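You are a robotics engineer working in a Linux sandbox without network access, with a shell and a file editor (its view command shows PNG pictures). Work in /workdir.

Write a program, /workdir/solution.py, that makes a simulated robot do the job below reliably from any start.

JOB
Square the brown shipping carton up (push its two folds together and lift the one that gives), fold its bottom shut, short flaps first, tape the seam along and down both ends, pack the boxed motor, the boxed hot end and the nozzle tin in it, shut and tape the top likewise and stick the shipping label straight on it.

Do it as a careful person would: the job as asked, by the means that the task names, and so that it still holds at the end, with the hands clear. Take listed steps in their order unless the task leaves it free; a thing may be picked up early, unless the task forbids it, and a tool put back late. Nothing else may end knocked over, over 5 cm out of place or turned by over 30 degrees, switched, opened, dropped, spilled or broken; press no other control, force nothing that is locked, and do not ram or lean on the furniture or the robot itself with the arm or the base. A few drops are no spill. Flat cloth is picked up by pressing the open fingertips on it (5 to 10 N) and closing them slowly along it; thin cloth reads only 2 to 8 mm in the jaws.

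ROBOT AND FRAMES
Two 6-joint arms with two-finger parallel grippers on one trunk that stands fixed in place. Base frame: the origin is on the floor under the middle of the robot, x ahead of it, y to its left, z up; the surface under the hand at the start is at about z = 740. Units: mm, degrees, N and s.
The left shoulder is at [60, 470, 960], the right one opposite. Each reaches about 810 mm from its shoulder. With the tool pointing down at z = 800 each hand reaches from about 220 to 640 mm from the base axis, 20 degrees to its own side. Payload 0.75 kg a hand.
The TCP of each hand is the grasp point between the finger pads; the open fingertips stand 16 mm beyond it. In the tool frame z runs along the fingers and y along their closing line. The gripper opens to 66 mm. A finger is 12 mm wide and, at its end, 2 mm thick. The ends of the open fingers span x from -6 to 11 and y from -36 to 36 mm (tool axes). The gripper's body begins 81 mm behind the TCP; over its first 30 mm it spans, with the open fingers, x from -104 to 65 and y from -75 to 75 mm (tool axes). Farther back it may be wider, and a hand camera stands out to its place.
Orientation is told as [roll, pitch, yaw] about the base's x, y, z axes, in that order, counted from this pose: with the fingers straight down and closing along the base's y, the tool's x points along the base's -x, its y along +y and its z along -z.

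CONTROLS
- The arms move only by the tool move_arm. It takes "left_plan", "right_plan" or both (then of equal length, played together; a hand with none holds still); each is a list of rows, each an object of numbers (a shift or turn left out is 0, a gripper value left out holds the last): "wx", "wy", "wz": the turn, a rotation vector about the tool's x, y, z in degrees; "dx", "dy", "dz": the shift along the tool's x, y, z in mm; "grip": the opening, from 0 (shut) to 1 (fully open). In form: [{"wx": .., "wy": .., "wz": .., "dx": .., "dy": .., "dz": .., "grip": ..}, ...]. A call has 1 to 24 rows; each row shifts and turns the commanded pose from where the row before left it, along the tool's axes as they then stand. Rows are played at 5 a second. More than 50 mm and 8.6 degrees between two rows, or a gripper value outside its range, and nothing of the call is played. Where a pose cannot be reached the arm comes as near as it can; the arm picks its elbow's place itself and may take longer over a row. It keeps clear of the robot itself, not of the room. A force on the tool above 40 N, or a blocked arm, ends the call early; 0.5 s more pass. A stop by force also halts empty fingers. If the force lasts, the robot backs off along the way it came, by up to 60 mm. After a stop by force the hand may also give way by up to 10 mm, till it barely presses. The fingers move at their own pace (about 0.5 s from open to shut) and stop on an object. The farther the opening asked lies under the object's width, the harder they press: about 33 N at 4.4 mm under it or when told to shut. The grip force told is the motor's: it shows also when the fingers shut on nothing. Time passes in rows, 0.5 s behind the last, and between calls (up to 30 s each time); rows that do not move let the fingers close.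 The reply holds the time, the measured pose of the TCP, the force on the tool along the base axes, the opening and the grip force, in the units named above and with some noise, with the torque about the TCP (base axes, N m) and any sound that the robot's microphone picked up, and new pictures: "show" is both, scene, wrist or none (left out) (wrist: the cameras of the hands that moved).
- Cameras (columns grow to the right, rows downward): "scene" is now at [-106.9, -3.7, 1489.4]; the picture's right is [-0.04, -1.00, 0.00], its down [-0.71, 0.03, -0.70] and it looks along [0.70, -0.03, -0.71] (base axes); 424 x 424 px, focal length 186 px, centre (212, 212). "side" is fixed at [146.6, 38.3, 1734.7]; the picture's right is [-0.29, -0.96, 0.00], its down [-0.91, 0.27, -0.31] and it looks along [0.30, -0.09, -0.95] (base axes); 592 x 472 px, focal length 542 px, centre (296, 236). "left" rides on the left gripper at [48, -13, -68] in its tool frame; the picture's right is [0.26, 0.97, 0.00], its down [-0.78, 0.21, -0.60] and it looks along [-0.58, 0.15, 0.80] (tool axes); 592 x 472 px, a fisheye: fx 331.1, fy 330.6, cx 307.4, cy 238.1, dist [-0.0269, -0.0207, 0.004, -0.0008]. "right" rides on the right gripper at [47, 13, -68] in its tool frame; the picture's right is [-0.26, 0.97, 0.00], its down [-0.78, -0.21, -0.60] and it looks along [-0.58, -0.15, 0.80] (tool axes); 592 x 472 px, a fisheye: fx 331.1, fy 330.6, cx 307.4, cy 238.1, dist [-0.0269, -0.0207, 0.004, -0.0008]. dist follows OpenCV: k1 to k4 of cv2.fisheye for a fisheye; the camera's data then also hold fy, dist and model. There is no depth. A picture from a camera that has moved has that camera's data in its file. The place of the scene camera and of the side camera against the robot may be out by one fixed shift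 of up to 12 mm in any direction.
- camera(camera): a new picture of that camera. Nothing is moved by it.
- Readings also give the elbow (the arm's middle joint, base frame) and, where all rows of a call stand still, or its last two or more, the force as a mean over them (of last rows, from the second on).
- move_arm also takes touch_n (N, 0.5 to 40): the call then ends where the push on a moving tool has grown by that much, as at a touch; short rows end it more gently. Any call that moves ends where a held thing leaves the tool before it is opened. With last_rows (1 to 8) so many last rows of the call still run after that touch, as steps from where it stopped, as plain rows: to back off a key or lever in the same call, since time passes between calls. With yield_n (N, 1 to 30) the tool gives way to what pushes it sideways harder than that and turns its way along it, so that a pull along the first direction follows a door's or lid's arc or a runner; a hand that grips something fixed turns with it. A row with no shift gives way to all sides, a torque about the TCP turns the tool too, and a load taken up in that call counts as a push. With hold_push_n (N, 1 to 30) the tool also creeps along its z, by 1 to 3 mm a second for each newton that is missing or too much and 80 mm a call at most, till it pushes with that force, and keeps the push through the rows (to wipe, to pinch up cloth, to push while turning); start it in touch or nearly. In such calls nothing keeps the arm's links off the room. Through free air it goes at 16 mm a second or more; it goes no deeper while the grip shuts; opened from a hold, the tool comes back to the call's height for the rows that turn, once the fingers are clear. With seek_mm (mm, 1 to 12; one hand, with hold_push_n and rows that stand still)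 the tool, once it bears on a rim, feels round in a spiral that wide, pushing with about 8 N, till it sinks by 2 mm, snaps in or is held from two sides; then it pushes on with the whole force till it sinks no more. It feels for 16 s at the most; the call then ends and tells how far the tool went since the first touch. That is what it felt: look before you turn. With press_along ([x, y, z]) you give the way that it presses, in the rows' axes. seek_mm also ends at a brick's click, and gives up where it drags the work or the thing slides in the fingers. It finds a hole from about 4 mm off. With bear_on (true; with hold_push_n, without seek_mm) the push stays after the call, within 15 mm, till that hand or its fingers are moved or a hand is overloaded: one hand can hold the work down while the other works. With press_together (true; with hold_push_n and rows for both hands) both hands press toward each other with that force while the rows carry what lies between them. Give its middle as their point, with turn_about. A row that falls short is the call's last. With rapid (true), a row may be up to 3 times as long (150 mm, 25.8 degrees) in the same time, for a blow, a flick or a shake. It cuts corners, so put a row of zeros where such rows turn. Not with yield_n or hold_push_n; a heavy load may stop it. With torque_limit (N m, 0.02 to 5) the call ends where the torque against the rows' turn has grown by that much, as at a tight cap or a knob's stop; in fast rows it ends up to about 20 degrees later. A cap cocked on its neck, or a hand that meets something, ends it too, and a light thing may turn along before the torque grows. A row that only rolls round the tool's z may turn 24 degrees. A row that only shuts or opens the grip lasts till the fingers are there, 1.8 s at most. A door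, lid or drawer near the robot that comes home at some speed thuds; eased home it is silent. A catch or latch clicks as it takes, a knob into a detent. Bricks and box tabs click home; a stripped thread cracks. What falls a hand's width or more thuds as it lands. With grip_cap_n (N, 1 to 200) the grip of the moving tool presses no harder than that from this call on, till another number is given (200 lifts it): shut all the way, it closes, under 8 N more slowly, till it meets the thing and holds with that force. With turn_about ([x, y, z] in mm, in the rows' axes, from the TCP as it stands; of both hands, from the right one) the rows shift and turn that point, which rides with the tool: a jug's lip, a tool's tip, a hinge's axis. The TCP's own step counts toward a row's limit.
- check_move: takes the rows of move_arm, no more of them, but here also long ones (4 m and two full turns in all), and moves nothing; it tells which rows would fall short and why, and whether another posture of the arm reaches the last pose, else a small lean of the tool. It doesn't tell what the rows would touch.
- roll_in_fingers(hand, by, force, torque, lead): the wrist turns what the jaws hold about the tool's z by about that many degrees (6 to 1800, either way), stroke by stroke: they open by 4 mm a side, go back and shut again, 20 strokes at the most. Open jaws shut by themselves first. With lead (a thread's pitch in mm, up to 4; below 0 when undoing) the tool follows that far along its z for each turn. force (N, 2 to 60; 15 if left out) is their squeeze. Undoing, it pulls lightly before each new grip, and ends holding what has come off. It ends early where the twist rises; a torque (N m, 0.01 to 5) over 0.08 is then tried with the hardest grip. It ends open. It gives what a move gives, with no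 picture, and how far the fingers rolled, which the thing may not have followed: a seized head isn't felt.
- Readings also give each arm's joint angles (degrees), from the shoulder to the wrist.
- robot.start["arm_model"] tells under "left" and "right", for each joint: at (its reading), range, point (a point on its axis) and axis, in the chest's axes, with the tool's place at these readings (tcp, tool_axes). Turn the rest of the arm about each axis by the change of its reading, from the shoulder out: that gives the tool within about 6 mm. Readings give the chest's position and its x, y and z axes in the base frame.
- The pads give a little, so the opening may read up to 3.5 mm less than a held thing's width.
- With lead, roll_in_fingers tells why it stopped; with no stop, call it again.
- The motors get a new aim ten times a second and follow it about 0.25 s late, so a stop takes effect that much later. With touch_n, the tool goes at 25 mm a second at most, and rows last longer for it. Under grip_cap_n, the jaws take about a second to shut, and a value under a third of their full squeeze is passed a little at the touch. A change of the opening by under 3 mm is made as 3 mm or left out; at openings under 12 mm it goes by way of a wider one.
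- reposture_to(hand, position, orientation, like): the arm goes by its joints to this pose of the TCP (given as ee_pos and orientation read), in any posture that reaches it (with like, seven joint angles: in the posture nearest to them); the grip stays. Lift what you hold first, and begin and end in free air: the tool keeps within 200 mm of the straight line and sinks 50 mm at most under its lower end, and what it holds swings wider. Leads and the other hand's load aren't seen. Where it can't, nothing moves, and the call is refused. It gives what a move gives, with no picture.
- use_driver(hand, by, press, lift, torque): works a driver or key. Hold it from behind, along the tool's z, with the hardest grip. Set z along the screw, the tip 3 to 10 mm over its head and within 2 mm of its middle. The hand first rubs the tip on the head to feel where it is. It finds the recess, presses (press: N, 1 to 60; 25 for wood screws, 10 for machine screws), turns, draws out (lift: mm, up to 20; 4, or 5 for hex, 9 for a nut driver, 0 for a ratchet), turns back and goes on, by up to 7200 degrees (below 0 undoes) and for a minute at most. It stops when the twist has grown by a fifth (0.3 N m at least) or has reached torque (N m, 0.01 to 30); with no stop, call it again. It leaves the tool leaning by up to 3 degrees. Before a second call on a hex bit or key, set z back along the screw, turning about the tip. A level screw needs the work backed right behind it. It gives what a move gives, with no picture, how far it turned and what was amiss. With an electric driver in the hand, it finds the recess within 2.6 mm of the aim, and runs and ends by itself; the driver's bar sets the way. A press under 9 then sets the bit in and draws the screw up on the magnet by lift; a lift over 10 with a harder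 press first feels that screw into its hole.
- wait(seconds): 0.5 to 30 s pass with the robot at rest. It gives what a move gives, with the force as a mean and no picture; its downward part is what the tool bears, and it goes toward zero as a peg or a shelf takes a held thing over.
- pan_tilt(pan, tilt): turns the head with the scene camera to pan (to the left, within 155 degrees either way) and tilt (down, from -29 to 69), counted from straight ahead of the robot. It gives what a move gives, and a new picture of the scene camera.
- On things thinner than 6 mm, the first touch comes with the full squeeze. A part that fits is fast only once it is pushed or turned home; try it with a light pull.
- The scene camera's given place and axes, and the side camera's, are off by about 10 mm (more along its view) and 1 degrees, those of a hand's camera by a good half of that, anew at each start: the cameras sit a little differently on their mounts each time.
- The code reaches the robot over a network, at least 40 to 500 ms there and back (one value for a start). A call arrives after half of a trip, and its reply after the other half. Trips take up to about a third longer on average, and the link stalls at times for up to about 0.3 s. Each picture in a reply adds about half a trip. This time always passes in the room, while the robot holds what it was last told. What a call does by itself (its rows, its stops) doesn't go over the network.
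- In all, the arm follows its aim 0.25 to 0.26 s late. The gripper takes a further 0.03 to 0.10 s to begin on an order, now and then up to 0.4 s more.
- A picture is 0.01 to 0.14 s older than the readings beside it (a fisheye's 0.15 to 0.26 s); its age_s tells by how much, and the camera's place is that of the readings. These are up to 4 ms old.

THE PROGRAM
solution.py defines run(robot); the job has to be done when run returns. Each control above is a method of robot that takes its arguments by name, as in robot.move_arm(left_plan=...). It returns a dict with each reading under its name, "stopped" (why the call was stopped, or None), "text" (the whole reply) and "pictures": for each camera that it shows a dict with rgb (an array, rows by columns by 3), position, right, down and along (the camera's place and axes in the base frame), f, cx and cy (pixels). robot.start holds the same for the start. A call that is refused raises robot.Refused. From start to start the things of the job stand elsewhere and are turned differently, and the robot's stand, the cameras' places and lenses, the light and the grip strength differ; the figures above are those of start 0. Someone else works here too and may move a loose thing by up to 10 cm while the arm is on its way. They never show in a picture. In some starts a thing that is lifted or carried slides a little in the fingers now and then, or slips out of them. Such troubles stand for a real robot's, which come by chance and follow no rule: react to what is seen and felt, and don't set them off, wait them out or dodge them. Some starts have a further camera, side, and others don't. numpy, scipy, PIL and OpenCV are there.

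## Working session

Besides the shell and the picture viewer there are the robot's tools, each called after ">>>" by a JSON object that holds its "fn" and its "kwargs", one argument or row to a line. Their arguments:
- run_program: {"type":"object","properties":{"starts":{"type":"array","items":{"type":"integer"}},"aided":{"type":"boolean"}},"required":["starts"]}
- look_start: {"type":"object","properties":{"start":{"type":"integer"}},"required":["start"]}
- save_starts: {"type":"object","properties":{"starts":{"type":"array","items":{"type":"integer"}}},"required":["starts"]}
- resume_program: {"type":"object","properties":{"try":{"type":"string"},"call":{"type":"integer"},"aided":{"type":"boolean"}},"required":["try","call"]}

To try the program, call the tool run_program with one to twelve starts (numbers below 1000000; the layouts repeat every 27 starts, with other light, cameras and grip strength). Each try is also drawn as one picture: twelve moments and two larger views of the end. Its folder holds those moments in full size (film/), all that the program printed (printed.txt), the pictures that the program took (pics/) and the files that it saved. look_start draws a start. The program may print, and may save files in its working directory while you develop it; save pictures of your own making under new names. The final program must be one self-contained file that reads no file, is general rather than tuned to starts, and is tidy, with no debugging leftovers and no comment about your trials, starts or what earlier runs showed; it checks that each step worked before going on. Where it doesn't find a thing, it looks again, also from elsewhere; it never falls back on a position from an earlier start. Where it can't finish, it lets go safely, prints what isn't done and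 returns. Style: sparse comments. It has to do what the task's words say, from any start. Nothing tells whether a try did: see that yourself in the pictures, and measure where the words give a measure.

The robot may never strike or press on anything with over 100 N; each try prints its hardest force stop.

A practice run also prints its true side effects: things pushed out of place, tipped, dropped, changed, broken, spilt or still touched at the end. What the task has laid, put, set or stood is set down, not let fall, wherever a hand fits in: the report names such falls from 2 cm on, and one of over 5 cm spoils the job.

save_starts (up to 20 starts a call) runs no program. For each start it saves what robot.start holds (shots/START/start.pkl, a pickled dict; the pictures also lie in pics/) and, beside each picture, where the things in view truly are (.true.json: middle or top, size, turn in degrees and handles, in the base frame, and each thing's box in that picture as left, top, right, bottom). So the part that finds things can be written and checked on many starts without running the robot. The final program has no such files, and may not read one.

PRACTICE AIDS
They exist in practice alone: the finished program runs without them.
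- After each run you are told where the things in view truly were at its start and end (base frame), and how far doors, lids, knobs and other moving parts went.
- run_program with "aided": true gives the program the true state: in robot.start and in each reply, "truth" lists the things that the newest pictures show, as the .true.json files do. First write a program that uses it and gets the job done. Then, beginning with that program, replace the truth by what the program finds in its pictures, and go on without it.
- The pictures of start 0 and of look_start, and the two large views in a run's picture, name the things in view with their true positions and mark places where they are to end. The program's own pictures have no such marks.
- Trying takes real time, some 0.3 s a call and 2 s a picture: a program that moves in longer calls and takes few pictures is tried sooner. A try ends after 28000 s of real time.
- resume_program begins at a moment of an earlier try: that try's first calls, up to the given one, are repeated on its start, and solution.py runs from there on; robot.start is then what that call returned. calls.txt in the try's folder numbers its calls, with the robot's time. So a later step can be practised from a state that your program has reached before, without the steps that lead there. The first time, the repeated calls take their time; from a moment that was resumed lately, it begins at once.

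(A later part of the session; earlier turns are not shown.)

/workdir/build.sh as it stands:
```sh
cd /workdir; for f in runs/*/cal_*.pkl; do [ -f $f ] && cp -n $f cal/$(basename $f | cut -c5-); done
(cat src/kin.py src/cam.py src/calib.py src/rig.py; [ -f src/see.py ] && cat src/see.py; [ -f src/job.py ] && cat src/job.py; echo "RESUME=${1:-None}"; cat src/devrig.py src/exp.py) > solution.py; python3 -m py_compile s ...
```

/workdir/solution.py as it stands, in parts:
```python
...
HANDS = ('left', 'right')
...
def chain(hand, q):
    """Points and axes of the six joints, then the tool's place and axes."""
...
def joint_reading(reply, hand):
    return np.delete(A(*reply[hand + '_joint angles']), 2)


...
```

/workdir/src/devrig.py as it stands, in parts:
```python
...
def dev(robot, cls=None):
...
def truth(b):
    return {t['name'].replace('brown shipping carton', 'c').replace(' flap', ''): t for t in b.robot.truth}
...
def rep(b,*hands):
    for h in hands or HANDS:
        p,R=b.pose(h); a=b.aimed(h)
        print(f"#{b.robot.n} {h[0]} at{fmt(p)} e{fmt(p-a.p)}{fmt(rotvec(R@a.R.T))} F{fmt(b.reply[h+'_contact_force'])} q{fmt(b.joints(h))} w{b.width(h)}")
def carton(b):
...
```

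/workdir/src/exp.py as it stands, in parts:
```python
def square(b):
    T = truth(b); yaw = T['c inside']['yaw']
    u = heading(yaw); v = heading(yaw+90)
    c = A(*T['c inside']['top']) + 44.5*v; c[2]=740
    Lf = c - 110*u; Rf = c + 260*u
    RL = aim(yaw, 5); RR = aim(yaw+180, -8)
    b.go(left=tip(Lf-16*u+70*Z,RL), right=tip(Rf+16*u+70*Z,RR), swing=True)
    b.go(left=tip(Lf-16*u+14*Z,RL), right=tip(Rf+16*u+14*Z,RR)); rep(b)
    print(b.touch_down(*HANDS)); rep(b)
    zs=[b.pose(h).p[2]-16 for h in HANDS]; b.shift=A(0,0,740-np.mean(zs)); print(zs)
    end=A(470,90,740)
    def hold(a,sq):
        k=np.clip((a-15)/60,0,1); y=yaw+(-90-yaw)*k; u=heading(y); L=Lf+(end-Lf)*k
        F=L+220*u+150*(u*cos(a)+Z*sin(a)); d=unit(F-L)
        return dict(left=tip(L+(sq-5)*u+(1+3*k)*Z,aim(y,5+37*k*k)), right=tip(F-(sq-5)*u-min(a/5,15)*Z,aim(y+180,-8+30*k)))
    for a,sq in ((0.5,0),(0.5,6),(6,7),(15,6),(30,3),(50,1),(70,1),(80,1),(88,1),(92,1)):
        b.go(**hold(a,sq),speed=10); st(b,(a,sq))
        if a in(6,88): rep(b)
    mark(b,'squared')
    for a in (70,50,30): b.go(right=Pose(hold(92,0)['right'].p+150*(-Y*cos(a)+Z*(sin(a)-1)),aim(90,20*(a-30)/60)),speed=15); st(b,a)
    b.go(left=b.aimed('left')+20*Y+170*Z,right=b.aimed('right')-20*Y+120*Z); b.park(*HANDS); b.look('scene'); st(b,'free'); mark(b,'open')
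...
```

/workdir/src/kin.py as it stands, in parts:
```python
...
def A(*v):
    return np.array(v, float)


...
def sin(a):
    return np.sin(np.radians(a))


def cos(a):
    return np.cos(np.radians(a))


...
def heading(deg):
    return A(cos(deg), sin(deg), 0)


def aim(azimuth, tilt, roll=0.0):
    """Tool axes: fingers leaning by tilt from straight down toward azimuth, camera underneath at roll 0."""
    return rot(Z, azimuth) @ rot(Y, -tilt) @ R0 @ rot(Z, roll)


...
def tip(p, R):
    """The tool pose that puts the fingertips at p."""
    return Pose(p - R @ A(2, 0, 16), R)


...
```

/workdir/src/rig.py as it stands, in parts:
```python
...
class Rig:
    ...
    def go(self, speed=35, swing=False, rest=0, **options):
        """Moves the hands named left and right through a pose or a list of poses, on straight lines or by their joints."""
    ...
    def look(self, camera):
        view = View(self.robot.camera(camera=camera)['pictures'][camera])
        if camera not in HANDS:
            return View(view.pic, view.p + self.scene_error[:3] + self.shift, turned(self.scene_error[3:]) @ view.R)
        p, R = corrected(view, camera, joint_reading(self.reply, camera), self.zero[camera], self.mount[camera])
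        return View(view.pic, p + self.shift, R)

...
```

```bash
cd /workdir && for r in 004 006; do echo $r; head -40 runs/${r}_start0/printed.txt | sed 's/\.0\b//g' | cut -c1-130 | head -${N:-26}; done
```

```text
004
['Refused', 'start']
dict_keys(['stopped', 'text', 'clock', 'left_ee_pos', 'left_orientation', 'left_contact_force', 'left_ft_torque', 'left_gripper_wi
3 left cmd [ 300.  400. 1100.] err [ 2.1 -0.8 -0.5] [-0.1 -0.3  0.1] [6.8, -3.2, 3.5] [16.3, -20, 0, 102.9, 0.1, 96.8, 16.3]
3 right cmd [ 300. -400. 1100.] err [ 1.9  1.  -1.1] [ 0.7 -0.1 -0.1] [5.1, 1.6, 2.2] [15.8, -20, 0, 103.1, 0.7, 96.7, 15.9]
clock: 3
left_ee_pos: [302.1, 399.2, 1099.5]
left_orientation: [-0.1, -0.3, 0.1]
left_contact_force: [6.8, -3.2, 3.5]
left_ft_torque: [0.02, -0.27, 0]
left_gripper_width: 66.1
left_grip_force: 0
left_joint angles: [16.3, -20, 0, 102.9, 0.1, 96.8, 16.3]
left_elbow: [15, 483, 1262.2]
right_ee_pos: [301.9, -399, 1098.9]
right_orientation: [0.7, -0.1, -0.1]
right_contact_force: [5.1, 1.6, 2.2]
right_ft_torque: [0, -0.24, -0.07]
right_gripper_width: 66.1
right_grip_force: 0
right_joint angles: [15.8, -20, 0, 103.1, 0.7, 96.7, 15.9]
right_elbow: [15, -483, 1262]
left joints allow a turn about the tool's z of: [190, -150]
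right joints allow a turn about the tool's z of: [160, -190]
chest position: [0, -0.1, 960.1]
chest axes: [[1, 0, 0], [0, 1, 0], [0, 0, 1]]
head pan, tilt: [-2.1, 45.2]
006
   T bb=0 bt=0 bw=178 fb=0 ft=0 lb=0 lt=0 lw=2 | c [445, 107, 742] y-85 t0 | c inside [400, 103, 819] y-85 tNone
#4 6.7 r at[476 -165 766] e[3 -8 -9][-0 0 -0] F[2 -3 -4] q[27 43 86 33 47 -92] w66.1
   T bb=0 bt=0 bw=178 fb=0 ft=0 lb=0 lt=0 lw=2 | c [445, 107, 743] y-85 t0 | c inside [401, 103, 820] y-85 tNone
#5 7.5 r at[473 -166 770] e[-1 -9 -15][-0 1 -0] F[-0 -2 -7] q[28 43 86 32 48 -90] w66.1
   T bb=0 bt=0 bw=178 fb=0 ft=0 lb=0 lt=0 lw=2 | c [445, 107, 744] y-85 t1 | c inside [401, 104, 821] y-85 tNone
#6 8.2 r at[474 -168 780] e[0 -12 -15][-1 1 -0] F[0 -5 -6] q[27 42 86 31 49 -89] w66.1
   T bb=0 bt=0 bw=178 fb=0 ft=0 lb=0 lt=0 lw=2 | c [445, 103, 747] y-86 t2 | c inside [401, 103, 824] y-86 tNone
#7 9 r at[478 -170 790] e[4 -15 -15][-1 1 -1] F[0 -5 -7] q[27 41 85 31 50 -88] w66.1
   T bb=0 bt=0 bw=178 fb=0 ft=0 lb=0 lt=0 lw=2 | c [442, 100, 749] y-86 t4 | c inside [398, 102, 826] y-86 tNone
#8 9.8 r at[478 -173 798] e[5 -18 -15][-1 1 -1] F[1 -5 -6] q[27 40 85 30 51 -88] w66.1
   T bb=0 bt=0 bw=178 fb=0 ft=0 lb=0 lt=0 lw=2 | c [441, 97, 752] y-87 t5 | c inside [397, 101, 829] y-87 tNone
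#9 10.5 r at[481 -173 818] e[8 -20 -15][-1 1 -1] F[-0 -8 -5] q[26 38 85 29 54 -86] w66.1
   T bb=0 bt=0 bw=178 fb=0 ft=0 lb=0 lt=0 lw=2 | c [444, 94, 758] y-87 t8 | c inside [399, 102, 834] y-87 tNone
#10 11.3 r at[483 -175 834] e[10 -25 -15][-1 1 -1] F[-1 -11 -5] q[26 36 84 28 56 -85] w66.1
   T bb=0 bt=0 bw=176 fb=0 ft=0 lb=0 lt=0 lw=4 | c [447, 90, 762] y-87 t10 | c inside [402, 100, 838] y-87 tNone
#11 12 r at[484 -168 849] e[11 -23 -13][-1 1 -1] F[2 -6 -5] q[27 35 82 27 57 -83] w66.1
   T bb=0 bt=0 bw=144 fb=0 ft=0 lb=0 lt=0 lw=36 | c [449, 75, 744] y-86 t1 | c inside [405, 72, 821] y-86 tNone
#12 12.8 r at[487 -163 868] e[16 -26 -6][-1 0 -2] F[-0 -10 -0] q[27 34 81 27 59 -81] w66.1
   T bb=0 bt=0 bw=133 fb=0 ft=0 lb=-0 lt=0 lw=47 | c [450, 63, 744] y-87 t1 | c inside [405, 59, 821] y-87 tNone
#13 13.6 r at[489 -155 886] e[19 -27 1][-0 -0 -2] F[-2 -10 6] q[28 33 79 26 60 -79] w66.1
   T bb=0 bt=0 bw=121 fb=0 ft=0 lb=-0 lt=0 lw=59 | c [454, 50, 746] y-88 t2 | c inside [410, 46, 823] y-88 tNone
#14 14.6 r at[487 -139 902] e[19 -20 10][1 -1 -2] F[-2 -9 12] q[30 33 76 26 61 -76] w66.1
   T bb=0 bt=0 bw=107 fb=0 ft=0 lb=-0 lt=0 lw=73 | c [459, 38, 748] y-88 t3 | c inside [415, 32, 825] y-88 tNone
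#15 15.3 r at[482 -120 911] e[15 -13 16][1 -1 -2] F[-5 -8 12] q[32 33 74 26 62 -74] w65.8
   T bb=0 bt=0 bw=95 fb=0 ft=0 lb=-0 lt=0 lw=85 | c [459, 26, 749] y-88 t4 | c inside [415, 19, 826] y-88 tNone
#19 16.4 r at[482 -123 911] e[13 -5 16][2 -1 -2] F[9 2 14] q[31 33 75 26 62 -74] w65.8
```

```bash
cd /workdir && python3 - <<'E'
s=open('src/exp.py').read()
s=s.replace("tip(L+(sq-5)*u+","tip(L+(0.7*sq-5)*u+")
s=s.replace("((0.5,0),(0.5,6),(6,7),(15,6),(30,3),(50,1),(70,1),(80,1),(88,1),(92,1))","((0.5,0),(0.5,12),(4,20),(8,28),(12,32),(18,28),(30,12),(50,3),(70,1),(80,1),(88,1),(92,1))")
s=s.replace("if a in(6,88)","if a in(8,12,88)")
open('src/exp.py','w').write(s)
E
sh build.sh
```

```text
(no output)
```

>>> {"fn": "run_program", "kwargs": {
  "starts": [0],
  "aided": true
}}

```text
start 0: the program ran to its end; ended at 37 s after 28 calls; force stops 1, the hardest at 40 N; side effects: none; picture: runs/028_start0/film.png
truly, at the start (base frame, mm): brown shipping carton middle [442.0, 99.0, 742.0], turned -83.0 degrees; boxed motor middle [524.0, 314.0, 775.0], turned -95.0 degrees; brown shipping carton inside top [398.0, 94.0, 818.0], turned -83.0 degrees; boxed hot end middle [433.0, 330.0, 769.0], turned -104.0 degrees; nozzle tin middle [344.0, 342.0, 766.0], turned -100.0 degrees; shipping label middle [396.0, -428.0, 829.0], turned -93.0 degrees; brown shipping carton back bottom flap middle [373.0, -61.0, 751.0], turned to 0.0 degrees (shut 90.0, open 0.0); brown shipping carton back wall middle [461.0, -50.0, 751.0], turned to 178.0 degrees (shut 90.0, open 0.0); brown shipping carton front bottom flap middle [354.0, 88.0, 742.0], turned to 0.0 degrees (shut 90.0, open 0.0); brown shipping carton left bottom flap middle [354.0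, 123.0, 748.0], turned to 0.0 degrees (shut 90.0, open 0.0); brown shipping carton back top flap middle [550.0, -38.0, 751.0], turned to 0.0 degrees (shut 90.0, open 0.0); red tape gun middle [466.0, -283.0, 783.0], turned -1.0 degrees; order board middle [435.0, 330.0, 747.0], turned -100.0 degrees; brown shipping carton left wall middle [438.0, 134.0, 748.0], turned to 2.0 degrees (shut 90.0, open 0.0); brown shipping carton front top flap middle [531.0, 110.0, 742.0], turned to 0.0 degrees (shut 90.0, open 0.0); brown shipping carton left top flap middle [522.0, 145.0, 748.0], turned to 0.0 degrees (shut 90.0, open 0.0)
truly, at the end (base frame, mm): brown shipping carton middle [505.0, 19.0, 742.0], turned -94.0 degrees; boxed motor middle [524.0, 314.0, 775.0], turned -95.0 degrees; brown shipping carton inside top [460.0, 23.0, 818.0], turned -94.0 degrees; boxed hot end middle [433.0, 330.0, 769.0], turned -104.0 degrees; nozzle tin middle [344.0, 342.0, 766.0], turned -100.0 degrees; shipping label middle [396.0, -439.0, 829.0], turned -95.0 degrees; label feeder middle [422.0, -441.0, 791.0], turned -95.0 degrees; order board middle [435.0, 330.0, 747.0], turned -100.0 degrees; packing tool board middle [466.0, -377.0, 747.0], turned -95.0 degrees; red tape gun middle [470.0, -296.0, 783.0], turned -3.0 degrees; brown shipping carton right bottom flap middle [406.0, -159.0, 744.0], turned to -0.0 degrees (shut 90.0, open 0.0); grey work t-shirt middle [522.0, 633.0, 784.0], its own corners (two of the hem, then the upper outer ends) [[428.0, 625.0, 743.0], [532.0, 651.0, 742.0], [441.0, 504.0, 752.0], [453.0, 692.0, 741.0]], the middle of its top edge [632.0, 601.0, 745.0], 12% lying open; brown shipping carton back bottom flap middle [404.0, -123.0, 751.0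], turned to 0.4 degrees (shut 90.0, open 0.0)
truly, parts that move: brown shipping carton back bottom flap turns from 90 (shut) to 0 (open) degrees: 0 at the start, 0 to 0.4 on the way, 0.4 at the end; brown shipping carton back wall turns from 90 (shut) to 0 (open) degrees: 178 at the start, 178 to 178 on the way, 178 at the end; brown shipping carton front bottom flap turns from 90 (shut) to 0 (open) degrees: 0 at the start, 0 to 0 on the way, 0 at the end; brown shipping carton left bottom flap turns from 90 (shut) to 0 (open) degrees: 0 at the start, 0 to 0.3 on the way, 0.3 at the end; brown shipping carton back top flap turns from 90 (shut) to 0 (open) degrees: 0 at the start, 0 to 0.2 on the way, 0.2 at the end; brown shipping carton left wall turns from 90 (shut) to 0 (open) degrees: 2 at the start, 2 to 2 on the way, 2 at the end; brown shipping carton front top flap turns from 90 (shut) to 0 (open) degrees: 0 at the start, 0 to 0.1 on the way, 0.1 at the end; brown shipping carton left top flap turns from 90 (shut) to 0 (open) degrees: 0 at the start, 0 to 0.2 on the way, 0.2 at the end
#6 l at[423 225 768] e[-4 2 -2][0 1 -0] F[2 -1 3] q[32 33 101 6 43 -55] w66.1
#6 r at[474 -171 768] e[-1 -1 -1][-0 0 0] F[3 1 2] q[39 49 71 -8 65 -55] w66.1
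True
#10 l at[424 226 761] e[-3 2 3][0 0 0] F[-5 3 16] q[32 34 101 6 42 -55] w65.2
#10 r at[474 -172 762] e[-1 -1 5][-0 0 -0] F[-10 -7 16] q[39 49 71 -8 64 -55] w65.2
[np.float64(745.2517119738728), np.float64(746.2808155886642)]
 T (0.5, 0)  a=2 c[452 24 746] l-83/0 hz-0.00
 T (0.5, 12)  a=2 c[454 21 746] l-83/0 hz-0.00
 T (4, 20)  a=2 c[456 22 748] l-83/1 hz-0.00
 T (8, 28)  a=2 c[460 22 752] l-83/2 hz-0.00
#14 l at[438 215 756] e[7 21 -1][1 0 1] F[-12 17 8] q[33 37 96 4 45 -52] w65.8
#14 r at[485 -162 769] e[15 -32 -6][-2 1 -1] F[-13 -20 2] q[39 52 62 -8 72 -55] w66.1
 T (12, 32)  a=2 c[462 23 758] l-83/3 hz-0.00
#15 l at[440 216 756] e[9 25 -1][1 1 1] F[-11 18 9] q[33 37 95 4 46 -52] w65.8
#15 r at[489 -161 779] e[19 -37 -5][-2 1 -1] F[-9 -21 0] q[39 52 60 -8 74 -55] w66.1
 T (18, 28)  a=2 c[461 22 762] l-84/5 hz-0.00
 T (30, 12)  a=2 c[468 -16 746] l-83/0 hz-0.00
 T (50, 3)  a=2 c[476 -40 746] l-89/0 hz-0.00
STOP 19 stopped in row 11 (left hand): the force on the tool passed its limit at 40 N (t
 T (70, 1)  a=2 c[490 -46 747] l-93/-1 hz-0.01
 T (80, 1)  a=2 c[499 -58 748] l-95/-1 hz-0.01
 T (88, 1)  a=2 c[500 -58 748] l-95/-1 hz-0.01
#21 l at[501 147 759] e[31 43 2][1 -2 2] F[-5 22 7] q[24 46 88 61 41 -111] w66.1
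#21 r at[471 -140 897] e[1 3 6][0 -1 0] F[-10 -5 -1] q[32 30 81 22 59 -68] w66.1
 T (92, 1)  a=2 c[500 -58 748] l-95/-1 hz-0.01
MARK squared 22
 T 70  a=2 c[500 -58 748] l-95/-1 hz-0.01
 T 50  a=2 c[500 -58 748] l-95/-1 hz-0.01
 T 30  a=2 c[500 -58 748] l-95/-1 hz-0.01
 T free  ?
MARK open 28
```

```bash
cd /workdir && python3 - <<'E'
s=open('src/exp.py').read()
s=s.replace("aim(y+180,-8+30*k)","aim(y+180,min(22,-8+2.5*a))")
s=s.replace("((0.5,0),(0.5,12),(4,20),(8,28),(12,32),(18,28),(30,12),","((0.5,0),(0.5,10),(6,10),(12,10),(14,16),(14,22),(14,28),(14,34),(20,30),(30,12),")
s=s.replace("if a in(8,12,88): rep(b)","if a in(20,88): rep(b)\n        if a==30 and carton(b)[4]<10: return")
open('src/exp.py','w').write(s)
E
sh build.sh
```

```text
(no output)
```

>>> {"fn": "run_program", "kwargs": {
  "starts": [0],
  "aided": true
}}

```text
start 0: the program ran to its end; ended at 24 s after 20 calls; force stops 0; side effects: carton right is still touched; carton left is still touched; picture: runs/029_start0/film.png
truly, at the start (base frame, mm): brown shipping carton middle [442.0, 99.0, 742.0], turned -83.0 degrees; boxed motor middle [524.0, 314.0, 775.0], turned -95.0 degrees; brown shipping carton inside top [398.0, 94.0, 818.0], turned -83.0 degrees; boxed hot end middle [433.0, 330.0, 769.0], turned -104.0 degrees; nozzle tin middle [344.0, 342.0, 766.0], turned -100.0 degrees; shipping label middle [396.0, -428.0, 829.0], turned -93.0 degrees; brown shipping carton back bottom flap middle [373.0, -61.0, 751.0], turned to 0.0 degrees (shut 90.0, open 0.0); brown shipping carton back wall middle [461.0, -50.0, 751.0], turned to 178.0 degrees (shut 90.0, open 0.0); brown shipping carton front bottom flap middle [354.0, 88.0, 742.0], turned to 0.0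 degrees (shut 90.0, open 0.0); brown shipping carton left bottom flap middle [354.0, 123.0, 748.0], turned to 0.0 degrees (shut 90.0, open 0.0); brown shipping carton back top flap middle [550.0, -38.0, 751.0], turned to 0.0 degrees (shut 90.0, open 0.0); red tape gun middle [466.0, -283.0, 783.0], turned -1.0 degrees; order board middle [435.0, 330.0, 747.0], turned -100.0 degrees; brown shipping carton left wall middle [438.0, 134.0, 748.0], turned to 2.0 degrees (shut 90.0, open 0.0); brown shipping carton front top flap middle [531.0, 110.0, 742.0], turned to 0.0 degrees (shut 90.0, open 0.0); brown shipping carton left top flap middle [522.0, 145.0, 748.0], turned to 0.0 degrees (shut 90.0, open 0.0)
truly, at the end (base frame, mm): brown shipping carton middle [455.0, 75.0, 761.0], turned -86.0 degrees; boxed motor middle [524.0, 314.0, 775.0], turned -95.0 degrees; brown shipping carton inside top [410.0, 85.0, 836.0], turned -86.0 degrees; boxed hot end middle [433.0, 330.0, 769.0], turned -104.0 degrees; nozzle tin middle [344.0, 342.0, 766.0], turned -100.0 degrees; shipping label middle [396.0, -428.0, 829.0], turned -93.0 degrees; brown shipping carton left wall middle [453.0, 111.0, 761.0], turned to 2.1 degrees (shut 90.0, open 0.0); brown shipping carton right wall middle [468.0, -106.0, 795.0], turned to 2.1 degrees (shut 90.0, open 0.0); red tape gun middle [466.0, -283.0, 783.0], turned -1.0 degrees; brown shipping carton left top flap middle [538.0, 117.0, 761.0], turned to 0.0 degrees (shut 90.0, open 0.0); brown shipping carton back wall middle [465.0, -70.0, 796.0], turned to 177.9 degrees (shut 90.0, open 0.0); brown shipping carton right bottom flap middle [383.0, -112.0, 795.0], turned to -0.0 degrees (shut 90.0, open 0.0); brown shipping carton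 left bottom flap middle [368.0, 105.0, 761.0], turned to 0.0 degrees (shut 90.0, open 0.0); brown shipping carton right top flap middle [553.0, -100.0, 795.0], turned to -0.0 degrees (shut 90.0, open 0.0); brown shipping carton front top flap middle [544.0, 81.0, 761.0], turned to 0.0 degrees (shut 90.0, open 0.0); order board middle [435.0, 330.0, 747.0], turned -100.0 degrees
truly, parts that move: brown shipping carton back bottom flap turns from 90 (shut) to 0 (open) degrees: 0 at the start, 0 to 0 on the way, 0 at the end; brown shipping carton back wall turns from 90 (shut) to 0 (open) degrees: 178 at the start, 177.9 to 178 on the way, 177.9 at the end; brown shipping carton front bottom flap turns from 90 (shut) to 0 (open) degrees: 0 at the start, 0 to 0 on the way, 0 at the end; brown shipping carton left bottom flap turns from 90 (shut) to 0 (open) degrees: 0 at the start, 0 to 0 on the way, 0 at the end; brown shipping carton back top flap turns from 90 (shut) to 0 (open) degrees: 0 at the start, 0 to 0 on the way, 0 at the end; brown shipping carton left wall turns from 90 (shut) to 0 (open) degrees: 2 at the start, 2 to 2.1 on the way, 2.1 at the end; brown shipping carton front top flap turns from 90 (shut) to 0 (open) degrees: 0 at the start, 0 to 0 on the way, 0 at the end; brown shipping carton left top flap turns from 90 (shut) to 0 (open) degrees: 0 at the start, 0 to 0 on the way, 0 at the end
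#6 l at[423 225 769] e[-4 1 -1][0 0 -0] F[2 -1 3] q[32 33 101 6 43 -55] w66.1
#6 r at[473 -172 767] e[-2 -1 -2][-0 0 0] F[1 -0 2] q[39 49 71 -8 65 -55] w66.1
True
#10 l at[424 225 762] e[-3 1 3][-0 0 0] F[-5 3 16] q[32 34 101 6 42 -55] w65.2
#10 r at[474 -172 763] e[-1 -2 2][-1 0 -0] F[-4 -3 11] q[39 49 71 -8 65 -54] w65.5
[np.float64(745.6630096521253), np.float64(746.8345262611678)]
 T (0.5, 0)  a=2 c[452 22 746] l-83/0 hz-0.00
 T (0.5, 10)  a=2 c[453 22 746] l-83/0 hz-0.00
 T (6, 10)  a=2 c[451 22 750] l-84/1 hz-0.00
 T (12, 10)  a=2 c[452 22 758] l-84/3 hz-0.00
 T (14, 16)  a=2 c[454 21 760] l-84/4 hz-0.00
 T (14, 22)  a=2 c[456 22 760] l-83/5 hz-0.00
 T (14, 28)  a=2 c[459 22 760] l-83/5 hz-0.00
 T (14, 34)  a=2 c[462 22 760] l-83/5 hz-0.00
 T (20, 30)  a=2 c[462 18 766] l-84/6 hz-0.00
#19 l at[444 209 756] e[10 27 -2][2 0 0] F[-11 18 10] q[33 38 93 4 46 -53] w66.1
#19 r at[482 -168 792] e[12 -28 -11][-2 -0 0] F[12 -4 -4] q[29 40 83 24 52 -82] w66.1
 T (30, 12)  a=2 c[460 2 778] l-86/10 hz-0.00
```

```bash
cd /workdir; for r in 005 007; do echo $r; sed 's/\.0\b//g' runs/${r}_start0/printed.txt | sed 's/bb=.*lw=/lw=/; s/| c inside.*//' | cut -c1-110 | head -30; done; ls runs/006_start0 runs/029_start0/film; head -5 runs/006_start0/calls.txt | cut -c1-200
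```

```text
005
#1 3.2 l at[426 234 849] e[-0 -1 4][-0 -0 -0] F[-3 1 3] q[27 21 106 17 47 -67] w66.1
#1 3.2 r at[475 -186 866] e[-2 1 2][0 -0 -0] F[-10 -4 -0] q[25 31 87 29 57 -87] w66.1
#2 4.5 l at[430 232 775] e[4 -3 5][-0 -0 -0] F[2 -1 3] q[27 30 107 22 36 -73] w66.1
#2 4.5 r at[479 -184 776] e[2 3 7][1 -1 0] F[1 0 3] q[25 41 89 34 47 -95] w66.1
#3 5.3 l at[429 232 770] e[4 -3 5][-0 -0 -0] F[2 -0 4] q[27 31 107 22 35 -74] w66.1
#3 5.3 r at[478 -184 770] e[1 3 6][1 -0 0] F[-1 -1 4] q[25 42 89 34 46 -96] w66.1
#4 6.1 l at[428 232 766] e[3 -2 5][-0 -0 -0] F[2 -1 3] q[27 32 107 23 34 -74] w66.1
#4 6.1 r at[479 -183 769] e[2 4 10][1 -1 -0] F[-8 -4 13] q[25 42 89 35 46 -96] w66.1
#5 7 l at[428 232 760] e[3 -2 5][-0 -0 -0] F[2 -0 6] q[27 32 107 23 34 -75] w66.1
#5 7 r at[480 -179 770] e[3 8 15][1 -1 -0] F[-9 -3 18] q[26 42 88 35 46 -96] w66.1
#6 7.8 l at[429 232 760] e[3 -2 10][-1 -0 0] F[-3 2 14] q[27 32 107 24 33 -75] w65
#6 7.8 r at[480 -175 769] e[3 12 20][1 -1 -0] F[-7 -1 20] q[26 42 88 35 46 -95] w66.1
#7 8.6 l at[429 231 760] e[3 5 5][-0 -0 1] F[-10 7 9] q[27 33 107 22 34 -73] w65.5
#7 8.6 r at[481 -174 769] e[4 5 15][1 -0 -1] F[-11 -5 17] q[26 42 88 35 46 -94] w66.1
   T lw=2 rb=-0 rw=2 | c [443, 100, 742] y-83 t0 
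#8 9.3 l at[432 229 760] e[5 9 5][-0 -0 2] F[-11 11 13] q[28 33 106 22 34 -71] w65.2
#8 9.3 r at[482 -174 769] e[6 -1 14][1 -0 -2] F[-13 -8 18] q[26 43 87 35 46 -93] w66.1
   T lw=2 rb=-0 rw=2 | c [443, 100, 742] y-83 t0 
#9 10.1 l at[435 226 760] e[7 10 5][-0 -0 2] F[-8 9 8] q[28 33 105 22 34 -71] w65.8
#9 10.1 r at[482 -171 769] e[7 -2 14][1 -0 -2] F[-11 -8 17] q[26 43 87 34 46 -92] w66.1
   T bt=0 bw=178 ft=0 lb=0 lt=0 lw=2 rb=-0 rw=2 | c [444, 103, 742] y-84 t0 
#10 10.8 l at[436 222 760] e[8 9 5][-0 -0 2] F[-9 8 8] q[28 34 104 21 34 -70] w65.8
#10 10.8 r at[483 -170 768] e[8 -4 14][1 -0 -2] F[-10 -8 16] q[26 43 86 34 46 -92] w66.1
   T bt=0 bw=178 ft=0 lb=0 lt=0 lw=2 rb=-0 rw=2 | c [444, 104, 742] y-84 t0 
#11 11.6 l at[438 218 760] e[9 9 5][-0 -1 1] F[-6 8 7] q[29 34 104 21 34 -70] w66.1
#11 11.6 r at[484 -170 767] e[10 -8 13][1 -0 -2] F[-14 -12 16] q[26 43 86 34 46 -92] w66.1
   T bt=0 bw=178 ft=0 lb=0 lt=0 lw=2 rb=-0 rw=2 | c [445, 104, 743] y-86 t0 
#12 12.3 l at[439 218 760] e[10 13 5][0 -1 1] F[-7 10 7] q[29 34 103 21 35 -70] w66.1
#12 12.3 r at[484 -170 767] e[11 -12 12][0 -0 -2] F[-14 -13 18] q[26 43 86 34 46 -91] w66.1
   T bt=0 bw=178 fb=0 lb=0 lt=0 lw=2 rb=-0 rw=2 | c [446, 103, 742] y-86 t0 
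007
   T lw=2 | c [445, 107, 742] y-85 t0 
#4 7.1 l at[444 219 760] e[14 24 3][1 -0 1] F[-7 14 8] q[28 35 102 19 36 -68] w66.1
#4 7.1 r at[482 -167 767] e[10 -20 -2][-0 -0 -1] F[-10 -13 5] q[27 44 85 32 47 -91] w66.1
   T lw=2 | c [448, 105, 742] y-86 t0 
#5 8.5 l at[443 216 760] e[13 21 3][1 -0 1] F[-7 12 7] q[29 35 102 19 36 -68] w66.1
#5 8.5 r at[481 -169 778] e[9 -26 -17][-1 1 -0] F[1 -9 -7] q[27 42 84 30 49 -89] w66.1
   T lw=2 | c [447, 102, 746] y-86 t2 
#6 9.6 l at[443 216 760] e[13 21 3][1 -1 1] F[-6 12 8] q[29 35 102 19 36 -68] w66.1
#6 9.6 r at[483 -168 798] e[12 -32 -17][-1 1 -1] F[1 -10 -6] q[27 40 84 29 52 -86] w66.1
   T lw=2 | c [447, 102, 752] y-86 t5 
40   T lw=38 | c [429, 74, 745] y-87 t2 
60   T lw=57 | c [430, 60, 746] y-86 t2 
60   T lw=74 | c [424, 57, 775] y-86 t18 
70   T lw=86 | c [416, 68, 827] y-75 t37 
90   T lw=99 rb=-0 | c [412, 59, 825] y-77 t42 
110   T lw=120 rb=-0 | c [407, 44, 826] y-79 t49 
125   T lw=133 rb=-0 | c [409, 35, 830] y-83 t54 
#17 19.7 l at[426 122 906] e[6 7 6][-0 -1 1] F[-6 7 6] q[24 30 116 113 64 -149] w66.1
#17 19.7 r at[448 -86 906] e[4 -6 5][0 -0 -0] F[-7 -8 5] q[25 40 95 96 70 -135] w65.8
110   T lw=122 rb=-0 rw=122 | c [408, 38, 819] y-85 t45 
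100   T lw=112 rb=-0 rw=112 | c [406, 43, 816] y-83 t42 
90   T lw=102 rb=-0 rw=102 | c [405, 52, 817] y-84 t40 
80   T lw=87 rb=-0 rw=87 | c [404, 50, 779] y-84 t20 
70   T lw=73 rb=-0 rw=73 | c [403, 48, 742] y-83 t0 
60   T lw=72 rb=-0 rw=72 | c [403, 48, 742] y-83 t0 
50   T lw=72 rb=-0 rw=72 | c [403, 48, 742] y-83 t0 
   T lw=72 rb=-0 | c [403, 48, 742] y-83 t0 
   T lw=72 rb=-0 | c [403, 48, 742] y-83 t0 
   T lw=72 rb=-0 | c [403, 48, 742] y-83 t0 
                                                                                                              
runs/006_start0:
calls.txt
film
film.png
pics
printed.txt
solution.py

runs/029_start0/film:
00_0s.png
01_0s.png
02_5s.png
03_5s.png
04_10s.png
05_10s.png
06_16s.png
07_16s.png
08_22s.png
09_22s.png
10_24s.png
11_24s.png
1 3.2 s move_arm
2 4.5 s move_arm
3 6.0 s move_arm
4 6.7 s move_arm
5 7.5 s move_arm
```

```bash
cd /workdir && cp src/exp.py src/exp_sq.py && cat > src/exp.py <<'E'
def trial(b,tl,tr,zl,zr):
    T = truth(b); yaw = T['c inside']['yaw']
    u = heading(yaw); v = heading(yaw+90)
    c = A(*T['c inside']['top']) + 44.5*v; c[2]=740
    L = c - 110*u; Rf = c + 260*u
    def hold(a,sq):
        k=min(1,a/12)
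        F=L+220*u+150*(u*cos(a)+Z*sin(a))
        return dict(left=tip(L+(0.7*sq-5)*u+zl*Z-0.3*max(sq,0)*X,aim(yaw,tl)), right=tip(F-(sq-5)*u+zr*Z-0.4*max(sq,0)*X,aim(yaw+180,-8+(tr+8)*k)))
    o=[]
    b.go(**{h:p+30*Z for h,p in hold(0,-12).items()})
    for a,sq in ((0,-12),(0,12),(12,12),(14,20),(14,32),(24,32),(32,32),(14,12),(0,8),(0,-12)):
        b.go(**hold(a,sq),speed=12); c=carton(b); o.append(f'{c[4]:.0f}/{c[1][2]*57:.0f}')
    print(tl,tr,zl,zr,*o[2:-2])
    b.go(**{h:p+30*Z for h,p in hold(0,-12).items()})
def run(robot):
    b=dev(robot); b.look('scene'); b.shift=A(0,0,-5.7)
    b.go(left=tip(A(425,225,810),aim(-83,5)), right=tip(A(474,-171,810),aim(97,-8)), swing=True)
    for t in ((18,22,0,0),(18,22,0,6),(5,22,0,6),(5,22,3,0),(5,40,0,0),(-8,22,0,0),(28,22,0,0),(28,5,0,0),(18,22,3,8)):
        trial(b,*t)
E
sh build.sh
```

```text
(no output)
```

>>> {"fn": "run_program", "kwargs": {
  "starts": [0],
  "aided": true
}}

```text
start 0: the program ran to its end; ended at 165 s after 113 calls; force stops 0; side effects: none; picture: runs/030_start0/film.png
truly, at the start (base frame, mm): brown shipping carton middle [442.0, 99.0, 742.0], turned -83.0 degrees; boxed motor middle [524.0, 314.0, 775.0], turned -95.0 degrees; brown shipping carton inside top [398.0, 94.0, 818.0], turned -83.0 degrees; boxed hot end middle [433.0, 330.0, 769.0], turned -104.0 degrees; nozzle tin middle [344.0, 342.0, 766.0], turned -100.0 degrees; shipping label middle [396.0, -428.0, 829.0], turned -93.0 degrees; brown shipping carton back bottom flap middle [373.0, -61.0, 751.0], turned to 0.0 degrees (shut 90.0, open 0.0); brown shipping carton back wall middle [461.0, -50.0, 751.0], turned to 178.0 degrees (shut 90.0, open 0.0); brown shipping carton front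 bottom flap middle [354.0, 88.0, 742.0], turned to 0.0 degrees (shut 90.0, open 0.0); brown shipping carton left bottom flap middle [354.0, 123.0, 748.0], turned to 0.0 degrees (shut 90.0, open 0.0); brown shipping carton back top flap middle [550.0, -38.0, 751.0], turned to 0.0 degrees (shut 90.0, open 0.0); red tape gun middle [466.0, -283.0, 783.0], turned -1.0 degrees; order board middle [435.0, 330.0, 747.0], turned -100.0 degrees; brown shipping carton left wall middle [438.0, 134.0, 748.0], turned to 2.0 degrees (shut 90.0, open 0.0); brown shipping carton front top flap middle [531.0, 110.0, 742.0], turned to 0.0 degrees (shut 90.0, open 0.0); brown shipping carton left top flap middle [522.0, 145.0, 748.0], turned to 0.0 degrees (shut 90.0, open 0.0)
truly, at the end (base frame, mm): brown shipping carton middle [472.0, 33.0, 742.0], turned -91.0 degrees; boxed motor middle [524.0, 314.0, 775.0], turned -95.0 degrees; brown shipping carton inside top [427.0, 34.0, 818.0], turned -91.0 degrees; boxed hot end middle [433.0, 330.0, 769.0], turned -104.0 degrees; nozzle tin middle [344.0, 342.0, 766.0], turned -100.0 degrees; shipping label middle [396.0, -428.0, 829.0], turned -93.0 degrees; red tape gun middle [465.0, -301.0, 783.0], turned -7.0 degrees; brown shipping carton right wall middle [469.0, -152.0, 744.0], turned to 2.0 degrees (shut 90.0, open 0.0); brown shipping carton left wall middle [472.0, 68.0, 748.0], turned to 2.0 degrees (shut 90.0, open 0.0); brown shipping carton left bottom flap middle [387.0, 70.0, 748.0], turned to -0.0 degrees (shut 90.0, open 0.0); brown shipping carton back wall middle [469.0, -117.0, 751.0], turned to 178.0 degrees (shut 90.0, open 0.0); packing tool board middle [464.0, -364.0, 747.0], turned -93.0 degrees; brown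 shipping carton back bottom flap middle [381.0, -115.0, 751.0], turned to 0.2 degrees (shut 90.0, open 0.0); brown shipping carton front bottom flap middle [383.0, 35.0, 742.0], turned to 0.0 degrees (shut 90.0, open 0.0); brown shipping carton back top flap middle [558.0, -118.0, 751.0], turned to 0.0 degrees (shut 90.0, open 0.0); brown shipping carton left top flap middle [557.0, 67.0, 748.0], turned to 0.0 degrees (shut 90.0, open 0.0)
truly, parts that move: brown shipping carton back bottom flap turns from 90 (shut) to 0 (open) degrees: 0 at the start, 0 to 0.2 on the way, 0.2 at the end; brown shipping carton back wall turns from 90 (shut) to 0 (open) degrees: 178 at the start, 177.9 to 178 on the way, 178 at the end; brown shipping carton front bottom flap turns from 90 (shut) to 0 (open) degrees: 0 at the start, 0 to 0.2 on the way, 0 at the end; brown shipping carton left bottom flap turns from 90 (shut) to 0 (open) degrees: 0 at the start, 0 to 0.1 on the way, -0 at the end; brown shipping carton back top flap turns from 90 (shut) to 0 (open) degrees: 0 at the start, 0 to 0.1 on the way, 0 at the end; brown shipping carton left wall turns from 90 (shut) to 0 (open) degrees: 2 at the start, 2 to 2 on the way, 2 at the end; brown shipping carton front top flap turns from 90 (shut) to 0 (open) degrees: 0 at the start, 0 to 0.4 on the way, 0.4 at the end; brown shipping carton left top flap turns from 90 (shut) to 0 (open) degrees: 0 at the start, 0 to 0 on the way, 0 at the end
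18 22 0 0 2/4 2/5 2/5 2/8 2/11 2/5
18 22 0 6 2/5 2/5 2/6 2/9 2/12 2/6
5 22 0 6 2/5 2/5 2/5 2/9 2/11 2/6
5 22 3 0 2/4 2/5 2/5 2/8 2/11 2/5
5 40 0 0 2/6 2/6 2/6 2/8 2/11 2/6
-8 22 0 0 2/3 2/4 2/4 2/7 2/10 2/5
28 22 0 0 2/3 2/4 2/4 2/7 2/10 2/5
28 5 0 0 2/2 2/3 2/3 2/0 2/0 2/0
18 22 3 8 2/0 2/0 2/0 2/0 2/0 2/0
```

```bash
cd /workdir
python3 - <<'E'
s=open('src/exp.py').read()
s=s.replace("0.7*sq-5","0.6*sq-7")
s=s.replace("((0,-12),(0,12),(12,12),(14,20),(14,32),(24,32),(32,32),(14,12),(0,8),(0,-12))","((0,-12),(0,12),(8,14),(10,22),(10,30),(10,40),(16,40),(10,12),(0,-12))")
s=s.replace("((18,22,0,0),(18,22,0,6),(5,22,0,6),(5,22,3,0),(5,40,0,0),(-8,22,0,0),(28,22,0,0),(28,5,0,0),(18,22,3,8))","((11,-12,0,2),(14,-12,0,2),(8,-12,0,2),(11,3,0,9),(11,3,0,11))")
s=s.replace("-8+(tr+8)*k","tr")
open('src/exp.py','w').write(s)
E
sh build.sh
```

```text
(no output)
```

>>> {"fn": "run_program", "kwargs": {
  "starts": [0],
  "aided": true
}}

```text
start 0: the program ran to its end; ended at 63 s after 60 calls; force stops 0; side effects: none; picture: runs/031_start0/film.png
truly, at the start (base frame, mm): brown shipping carton middle [442.0, 99.0, 742.0], turned -83.0 degrees; boxed motor middle [524.0, 314.0, 775.0], turned -95.0 degrees; brown shipping carton inside top [398.0, 94.0, 818.0], turned -83.0 degrees; boxed hot end middle [433.0, 330.0, 769.0], turned -104.0 degrees; nozzle tin middle [344.0, 342.0, 766.0], turned -100.0 degrees; shipping label middle [396.0, -428.0, 829.0], turned -93.0 degrees; brown shipping carton back bottom flap middle [373.0, -61.0, 751.0], turned to 0.0 degrees (shut 90.0, open 0.0); brown shipping carton back wall middle [461.0, -50.0, 751.0], turned to 178.0 degrees (shut 90.0, open 0.0); brown shipping carton front bottom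 flap middle [354.0, 88.0, 742.0], turned to 0.0 degrees (shut 90.0, open 0.0); brown shipping carton left bottom flap middle [354.0, 123.0, 748.0], turned to 0.0 degrees (shut 90.0, open 0.0); brown shipping carton back top flap middle [550.0, -38.0, 751.0], turned to 0.0 degrees (shut 90.0, open 0.0); red tape gun middle [466.0, -283.0, 783.0], turned -1.0 degrees; order board middle [435.0, 330.0, 747.0], turned -100.0 degrees; brown shipping carton left wall middle [438.0, 134.0, 748.0], turned to 2.0 degrees (shut 90.0, open 0.0); brown shipping carton front top flap middle [531.0, 110.0, 742.0], turned to 0.0 degrees (shut 90.0, open 0.0); brown shipping carton left top flap middle [522.0, 145.0, 748.0], turned to 0.0 degrees (shut 90.0, open 0.0)
truly, at the end (base frame, mm): brown shipping carton middle [449.0, 58.0, 742.0], turned -86.0 degrees; boxed motor middle [524.0, 314.0, 775.0], turned -95.0 degrees; brown shipping carton inside top [404.0, 55.0, 818.0], turned -86.0 degrees; boxed hot end middle [433.0, 330.0, 769.0], turned -104.0 degrees; nozzle tin middle [344.0, 342.0, 766.0], turned -100.0 degrees; shipping label middle [396.0, -428.0, 829.0], turned -93.0 degrees; red tape gun middle [465.0, -288.0, 783.0], turned -1.0 degrees; brown shipping carton right wall middle [462.0, -127.0, 744.0], turned to 2.0 degrees (shut 90.0, open 0.0); brown shipping carton left wall middle [446.0, 93.0, 748.0], turned to 2.0 degrees (shut 90.0, open 0.0); brown shipping carton right bottom flap middle [377.0, -133.0, 744.0], turned to 0.0 degrees (shut 90.0, open 0.0); brown shipping carton back wall middle [459.0, -92.0, 751.0], turned to 178.0 degrees (shut 90.0, open 0.0); brown shipping carton left top flap middle [531.0, 99.0, 748.0], turned to 0.1 degrees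 (shut 90.0, open 0.0); brown shipping carton left bottom flap middle [361.0, 87.0, 748.0], turned to 0.1 degrees (shut 90.0, open 0.0); order board middle [435.0, 330.0, 747.0], turned -100.0 degrees; brown shipping carton back bottom flap middle [371.0, -98.0, 751.0], turned to 0.4 degrees (shut 90.0, open 0.0); packing tool board middle [464.0, -364.0, 747.0], turned -93.0 degrees
truly, parts that move: brown shipping carton back bottom flap turns from 90 (shut) to 0 (open) degrees: 0 at the start, 0 to 0.4 on the way, 0.4 at the end; brown shipping carton back wall turns from 90 (shut) to 0 (open) degrees: 178 at the start, 178 to 178 on the way, 178 at the end; brown shipping carton front bottom flap turns from 90 (shut) to 0 (open) degrees: 0 at the start, 0 to 0 on the way, 0 at the end; brown shipping carton left bottom flap turns from 90 (shut) to 0 (open) degrees: 0 at the start, 0 to 0.1 on the way, 0.1 at the end; brown shipping carton back top flap turns from 90 (shut) to 0 (open) degrees: 0 at the start, 0 to 0.3 on the way, 0.3 at the end; brown shipping carton left wall turns from 90 (shut) to 0 (open) degrees: 2 at the start, 2 to 2 on the way, 2 at the end; brown shipping carton front top flap turns from 90 (shut) to 0 (open) degrees: 0 at the start, 0 to 0 on the way, 0 at the end; brown shipping carton left top flap turns from 90 (shut) to 0 (open) degrees: 0 at the start, 0 to 0.1 on the way, 0.1 at the end
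11 -12 0 2 2/2 2/3 2/3 2/3 2/5
14 -12 0 2 2/2 2/2 2/3 2/3 2/5
8 -12 0 2 2/2 2/3 2/3 2/3 2/5
11 3 0 9 2/0 2/0 2/0 2/0 2/0
11 3 0 11 2/2 2/3 2/3 2/3 2/-1
```

```bash
cd /workdir; sed -n '/^def run/,$p' runs/006_start0/solution.py; ls runs/006_start0/pics; cat > src/exp.py <<'E'
def run(robot):
    r=robot.start
    for h in HANDS: print(r[h+'_ee_pos'],r[h+'_orientation'],r[h+'_contact_force'],r[h+'_ft_torque'])
    z=pickle.load(open('/workdir/cal/1859_452.pkl','rb'))[0]
    for h in HANDS:
        p,R=chain(h,joint_reading(r,h)+z[h])[2:]; p=p-5.7*Z
        print(h,R[:,2],[p+R@A(-6,y,16) for y in(-34,34)])
    for c in ('left','right'): r=robot.camera(camera=c)
E
sh build.sh
```

```text
def run(robot):
    t0=time.time()
    b = Bot(robot); rep=b.report; b.report=lambda h:None
    T = truth(b); yaw = T['c inside']['yaw']
    u = heading(yaw); v = heading(yaw+90)
    c = A(*T['c inside']['top']) + 44.5*v; c[2]=740
    Lf = c - 110*u; piv = c + 110*u; Rf = piv + 150*u
    RL = aim(yaw, 15); RR = aim(yaw+180, 25)
    tip = lambda p,R: (p-16*R[:,2], R)
    b.go(left=tip(Lf-22*u+90*Z,RL), right=tip(Rf+22*u+110*Z,RR), step=45)
    b.go(left=tip(Lf-22*u+0*Z,RL), right=tip(Rf+22*u+6*Z,RR))
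    b.go(left=tip(Lf+8*u+0*Z,RL), right=tip(Rf-8*u+7*Z,RR),step=8); show_truth(b)
    b.report=lambda h:rep(h[-1:])
    for a in (4,8,12,16,20,30,40,50,60,70,80,90):
        sh = 90*(1-cos(a)); k=min(1,a/80); m=np.clip((a-15)/40,0,1)
        RL = aim(yaw, 15+35*k*k)
        b.go(left=tip(Lf+(sh+8-8*m)*u+10*k*k*Z,RL), right=tip(piv+(sh+150*cos(a)-8+10*m)*u+(10+150*sin(a)-20*m)*Z,RR)); show_truth(b)
    b.cam('side'); b.cam('scene'); b.cam('left')
    p,R=b.cmd['right']
    for d in (10,20,40,70):
        b.go(right=(p+d*u,R)); show_truth(b)
    for i in range(3):
        b.last=robot.wait(seconds=3); show_truth(b)
    print(' '*1500)
000_left.json
000_left.png
000_right.json
000_right.png
000_scene.json
000_scene.png
000_side.json
000_side.png
018_side.json
018_side.png
019_scene.json
019_scene.png
020_left.json
020_left.png
```

>>> {"fn": "resume_program", "kwargs": {
  "try": "006_start0",
  "call": 9,
  "aided": true
}}

```text
start 0: the program ran to its end; ended at 11 s after 2 calls; force stops 0; side effects: carton is still touched; carton right is still touched; carton back is still touched; carton left is still touched; picture: runs/032_start0/film.png
truly, at the start (base frame, mm): brown shipping carton middle [442.0, 99.0, 742.0], turned -83.0 degrees; boxed motor middle [524.0, 314.0, 775.0], turned -95.0 degrees; brown shipping carton inside top [398.0, 94.0, 818.0], turned -83.0 degrees; boxed hot end middle [433.0, 330.0, 769.0], turned -104.0 degrees; nozzle tin middle [344.0, 342.0, 766.0], turned -100.0 degrees; shipping label middle [396.0, -428.0, 829.0], turned -93.0 degrees; brown shipping carton back bottom flap middle [373.0, -61.0, 751.0], turned to 0.0 degrees (shut 90.0, open 0.0); brown shipping carton back wall middle [461.0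, -50.0, 751.0], turned to 178.0 degrees (shut 90.0, open 0.0); brown shipping carton front bottom flap middle [354.0, 88.0, 742.0], turned to 0.0 degrees (shut 90.0, open 0.0); brown shipping carton left bottom flap middle [354.0, 123.0, 748.0], turned to 0.0 degrees (shut 90.0, open 0.0); brown shipping carton back top flap middle [550.0, -38.0, 751.0], turned to 0.0 degrees (shut 90.0, open 0.0); red tape gun middle [466.0, -283.0, 783.0], turned -1.0 degrees; order board middle [435.0, 330.0, 747.0], turned -100.0 degrees; brown shipping carton left wall middle [438.0, 134.0, 748.0], turned to 2.0 degrees (shut 90.0, open 0.0); brown shipping carton front top flap middle [531.0, 110.0, 742.0], turned to 0.0 degrees (shut 90.0, open 0.0); brown shipping carton left top flap middle [522.0, 145.0, 748.0], turned to 0.0 degrees (shut 90.0, open 0.0)
truly, at the end (base frame, mm): brown shipping carton middle [444.0, 94.0, 758.0], turned -87.0 degrees; boxed motor middle [524.0, 314.0, 775.0], turned -95.0 degrees; brown shipping carton inside top [399.0, 102.0, 834.0], turned -87.0 degrees; boxed hot end middle [433.0, 330.0, 769.0], turned -104.0 degrees; nozzle tin middle [344.0, 342.0, 766.0], turned -100.0 degrees; shipping label middle [396.0, -428.0, 829.0], turned -93.0 degrees; brown shipping carton left wall middle [442.0, 129.0, 760.0], turned to 2.0 degrees (shut 90.0, open 0.0); brown shipping carton right wall middle [454.0, -89.0, 786.0], turned to 2.0 degrees (shut 90.0, open 0.0); brown shipping carton right top flap middle [539.0, -84.0, 785.0], turned to -0.0 degrees (shut 90.0, open 0.0); brown shipping carton left top flap middle [527.0, 134.0, 759.0], turned to 0.0 degrees (shut 90.0, open 0.0); red tape gun middle [466.0, -283.0, 783.0], turned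 -1.0 degrees; order board middle [435.0, 330.0, 747.0], turned -100.0 degrees; brown shipping carton left bottom flap middle [357.0, 125.0, 760.0], turned to 0.0 degrees (shut 90.0, open 0.0); brown shipping carton back wall middle [452.0, -53.0, 787.0], turned to 178.0 degrees (shut 90.0, open 0.0); brown shipping carton right bottom flap middle [370.0, -94.0, 786.0], turned to -0.0 degrees (shut 90.0, open 0.0); brown shipping carton back top flap middle [541.0, -48.0, 787.0], turned to 0.0 degrees (shut 90.0, open 0.0)
truly, parts that move: brown shipping carton back bottom flap turns from 90 (shut) to 0 (open) degrees: 0 at the start, 0 to 0 on the way, 0 at the end; brown shipping carton back wall turns from 90 (shut) to 0 (open) degrees: 178 at the start, 178 to 178 on the way, 178 at the end; brown shipping carton front bottom flap turns from 90 (shut) to 0 (open) degrees: 0 at the start, 0 to 0 on the way, 0 at the end; brown shipping carton left bottom flap turns from 90 (shut) to 0 (open) degrees: 0 at the start, 0 to 0 on the way, 0 at the end; brown shipping carton back top flap turns from 90 (shut) to 0 (open) degrees: 0 at the start, 0 to 0 on the way, 0 at the end; brown shipping carton left wall turns from 90 (shut) to 0 (open) degrees: 2 at the start, 2 to 2 on the way, 2 at the end; brown shipping carton front top flap turns from 90 (shut) to 0 (open) degrees: 0 at the start, 0 to 0 on the way, 0 at the end; brown shipping carton left top flap turns from 90 (shut) to 0 (open) degrees: 0 at the start, 0 to 0 on the way, 0 at the end
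[441.7, 210.8, 760.4] [0.9, -19.4, -83.0] [1.9, 5.8, 5.5] [0.31, 0.14, -0.39]
[480.5, -173.2, 817.4] [1.3, -24.1, 95.9] [-0.5, -8.0, -5.5] [0.06, -0.09, 0.05]
left [ 0.01 -0.33 -0.94] [array([403.78, 202.09, 745.63]), array([471.56, 207.37, 744.39])]
right [-0.04  0.37 -0.93] [array([ 510.78, -149.33,  800.54]), array([ 443.01, -154.96,  800.98])]
```

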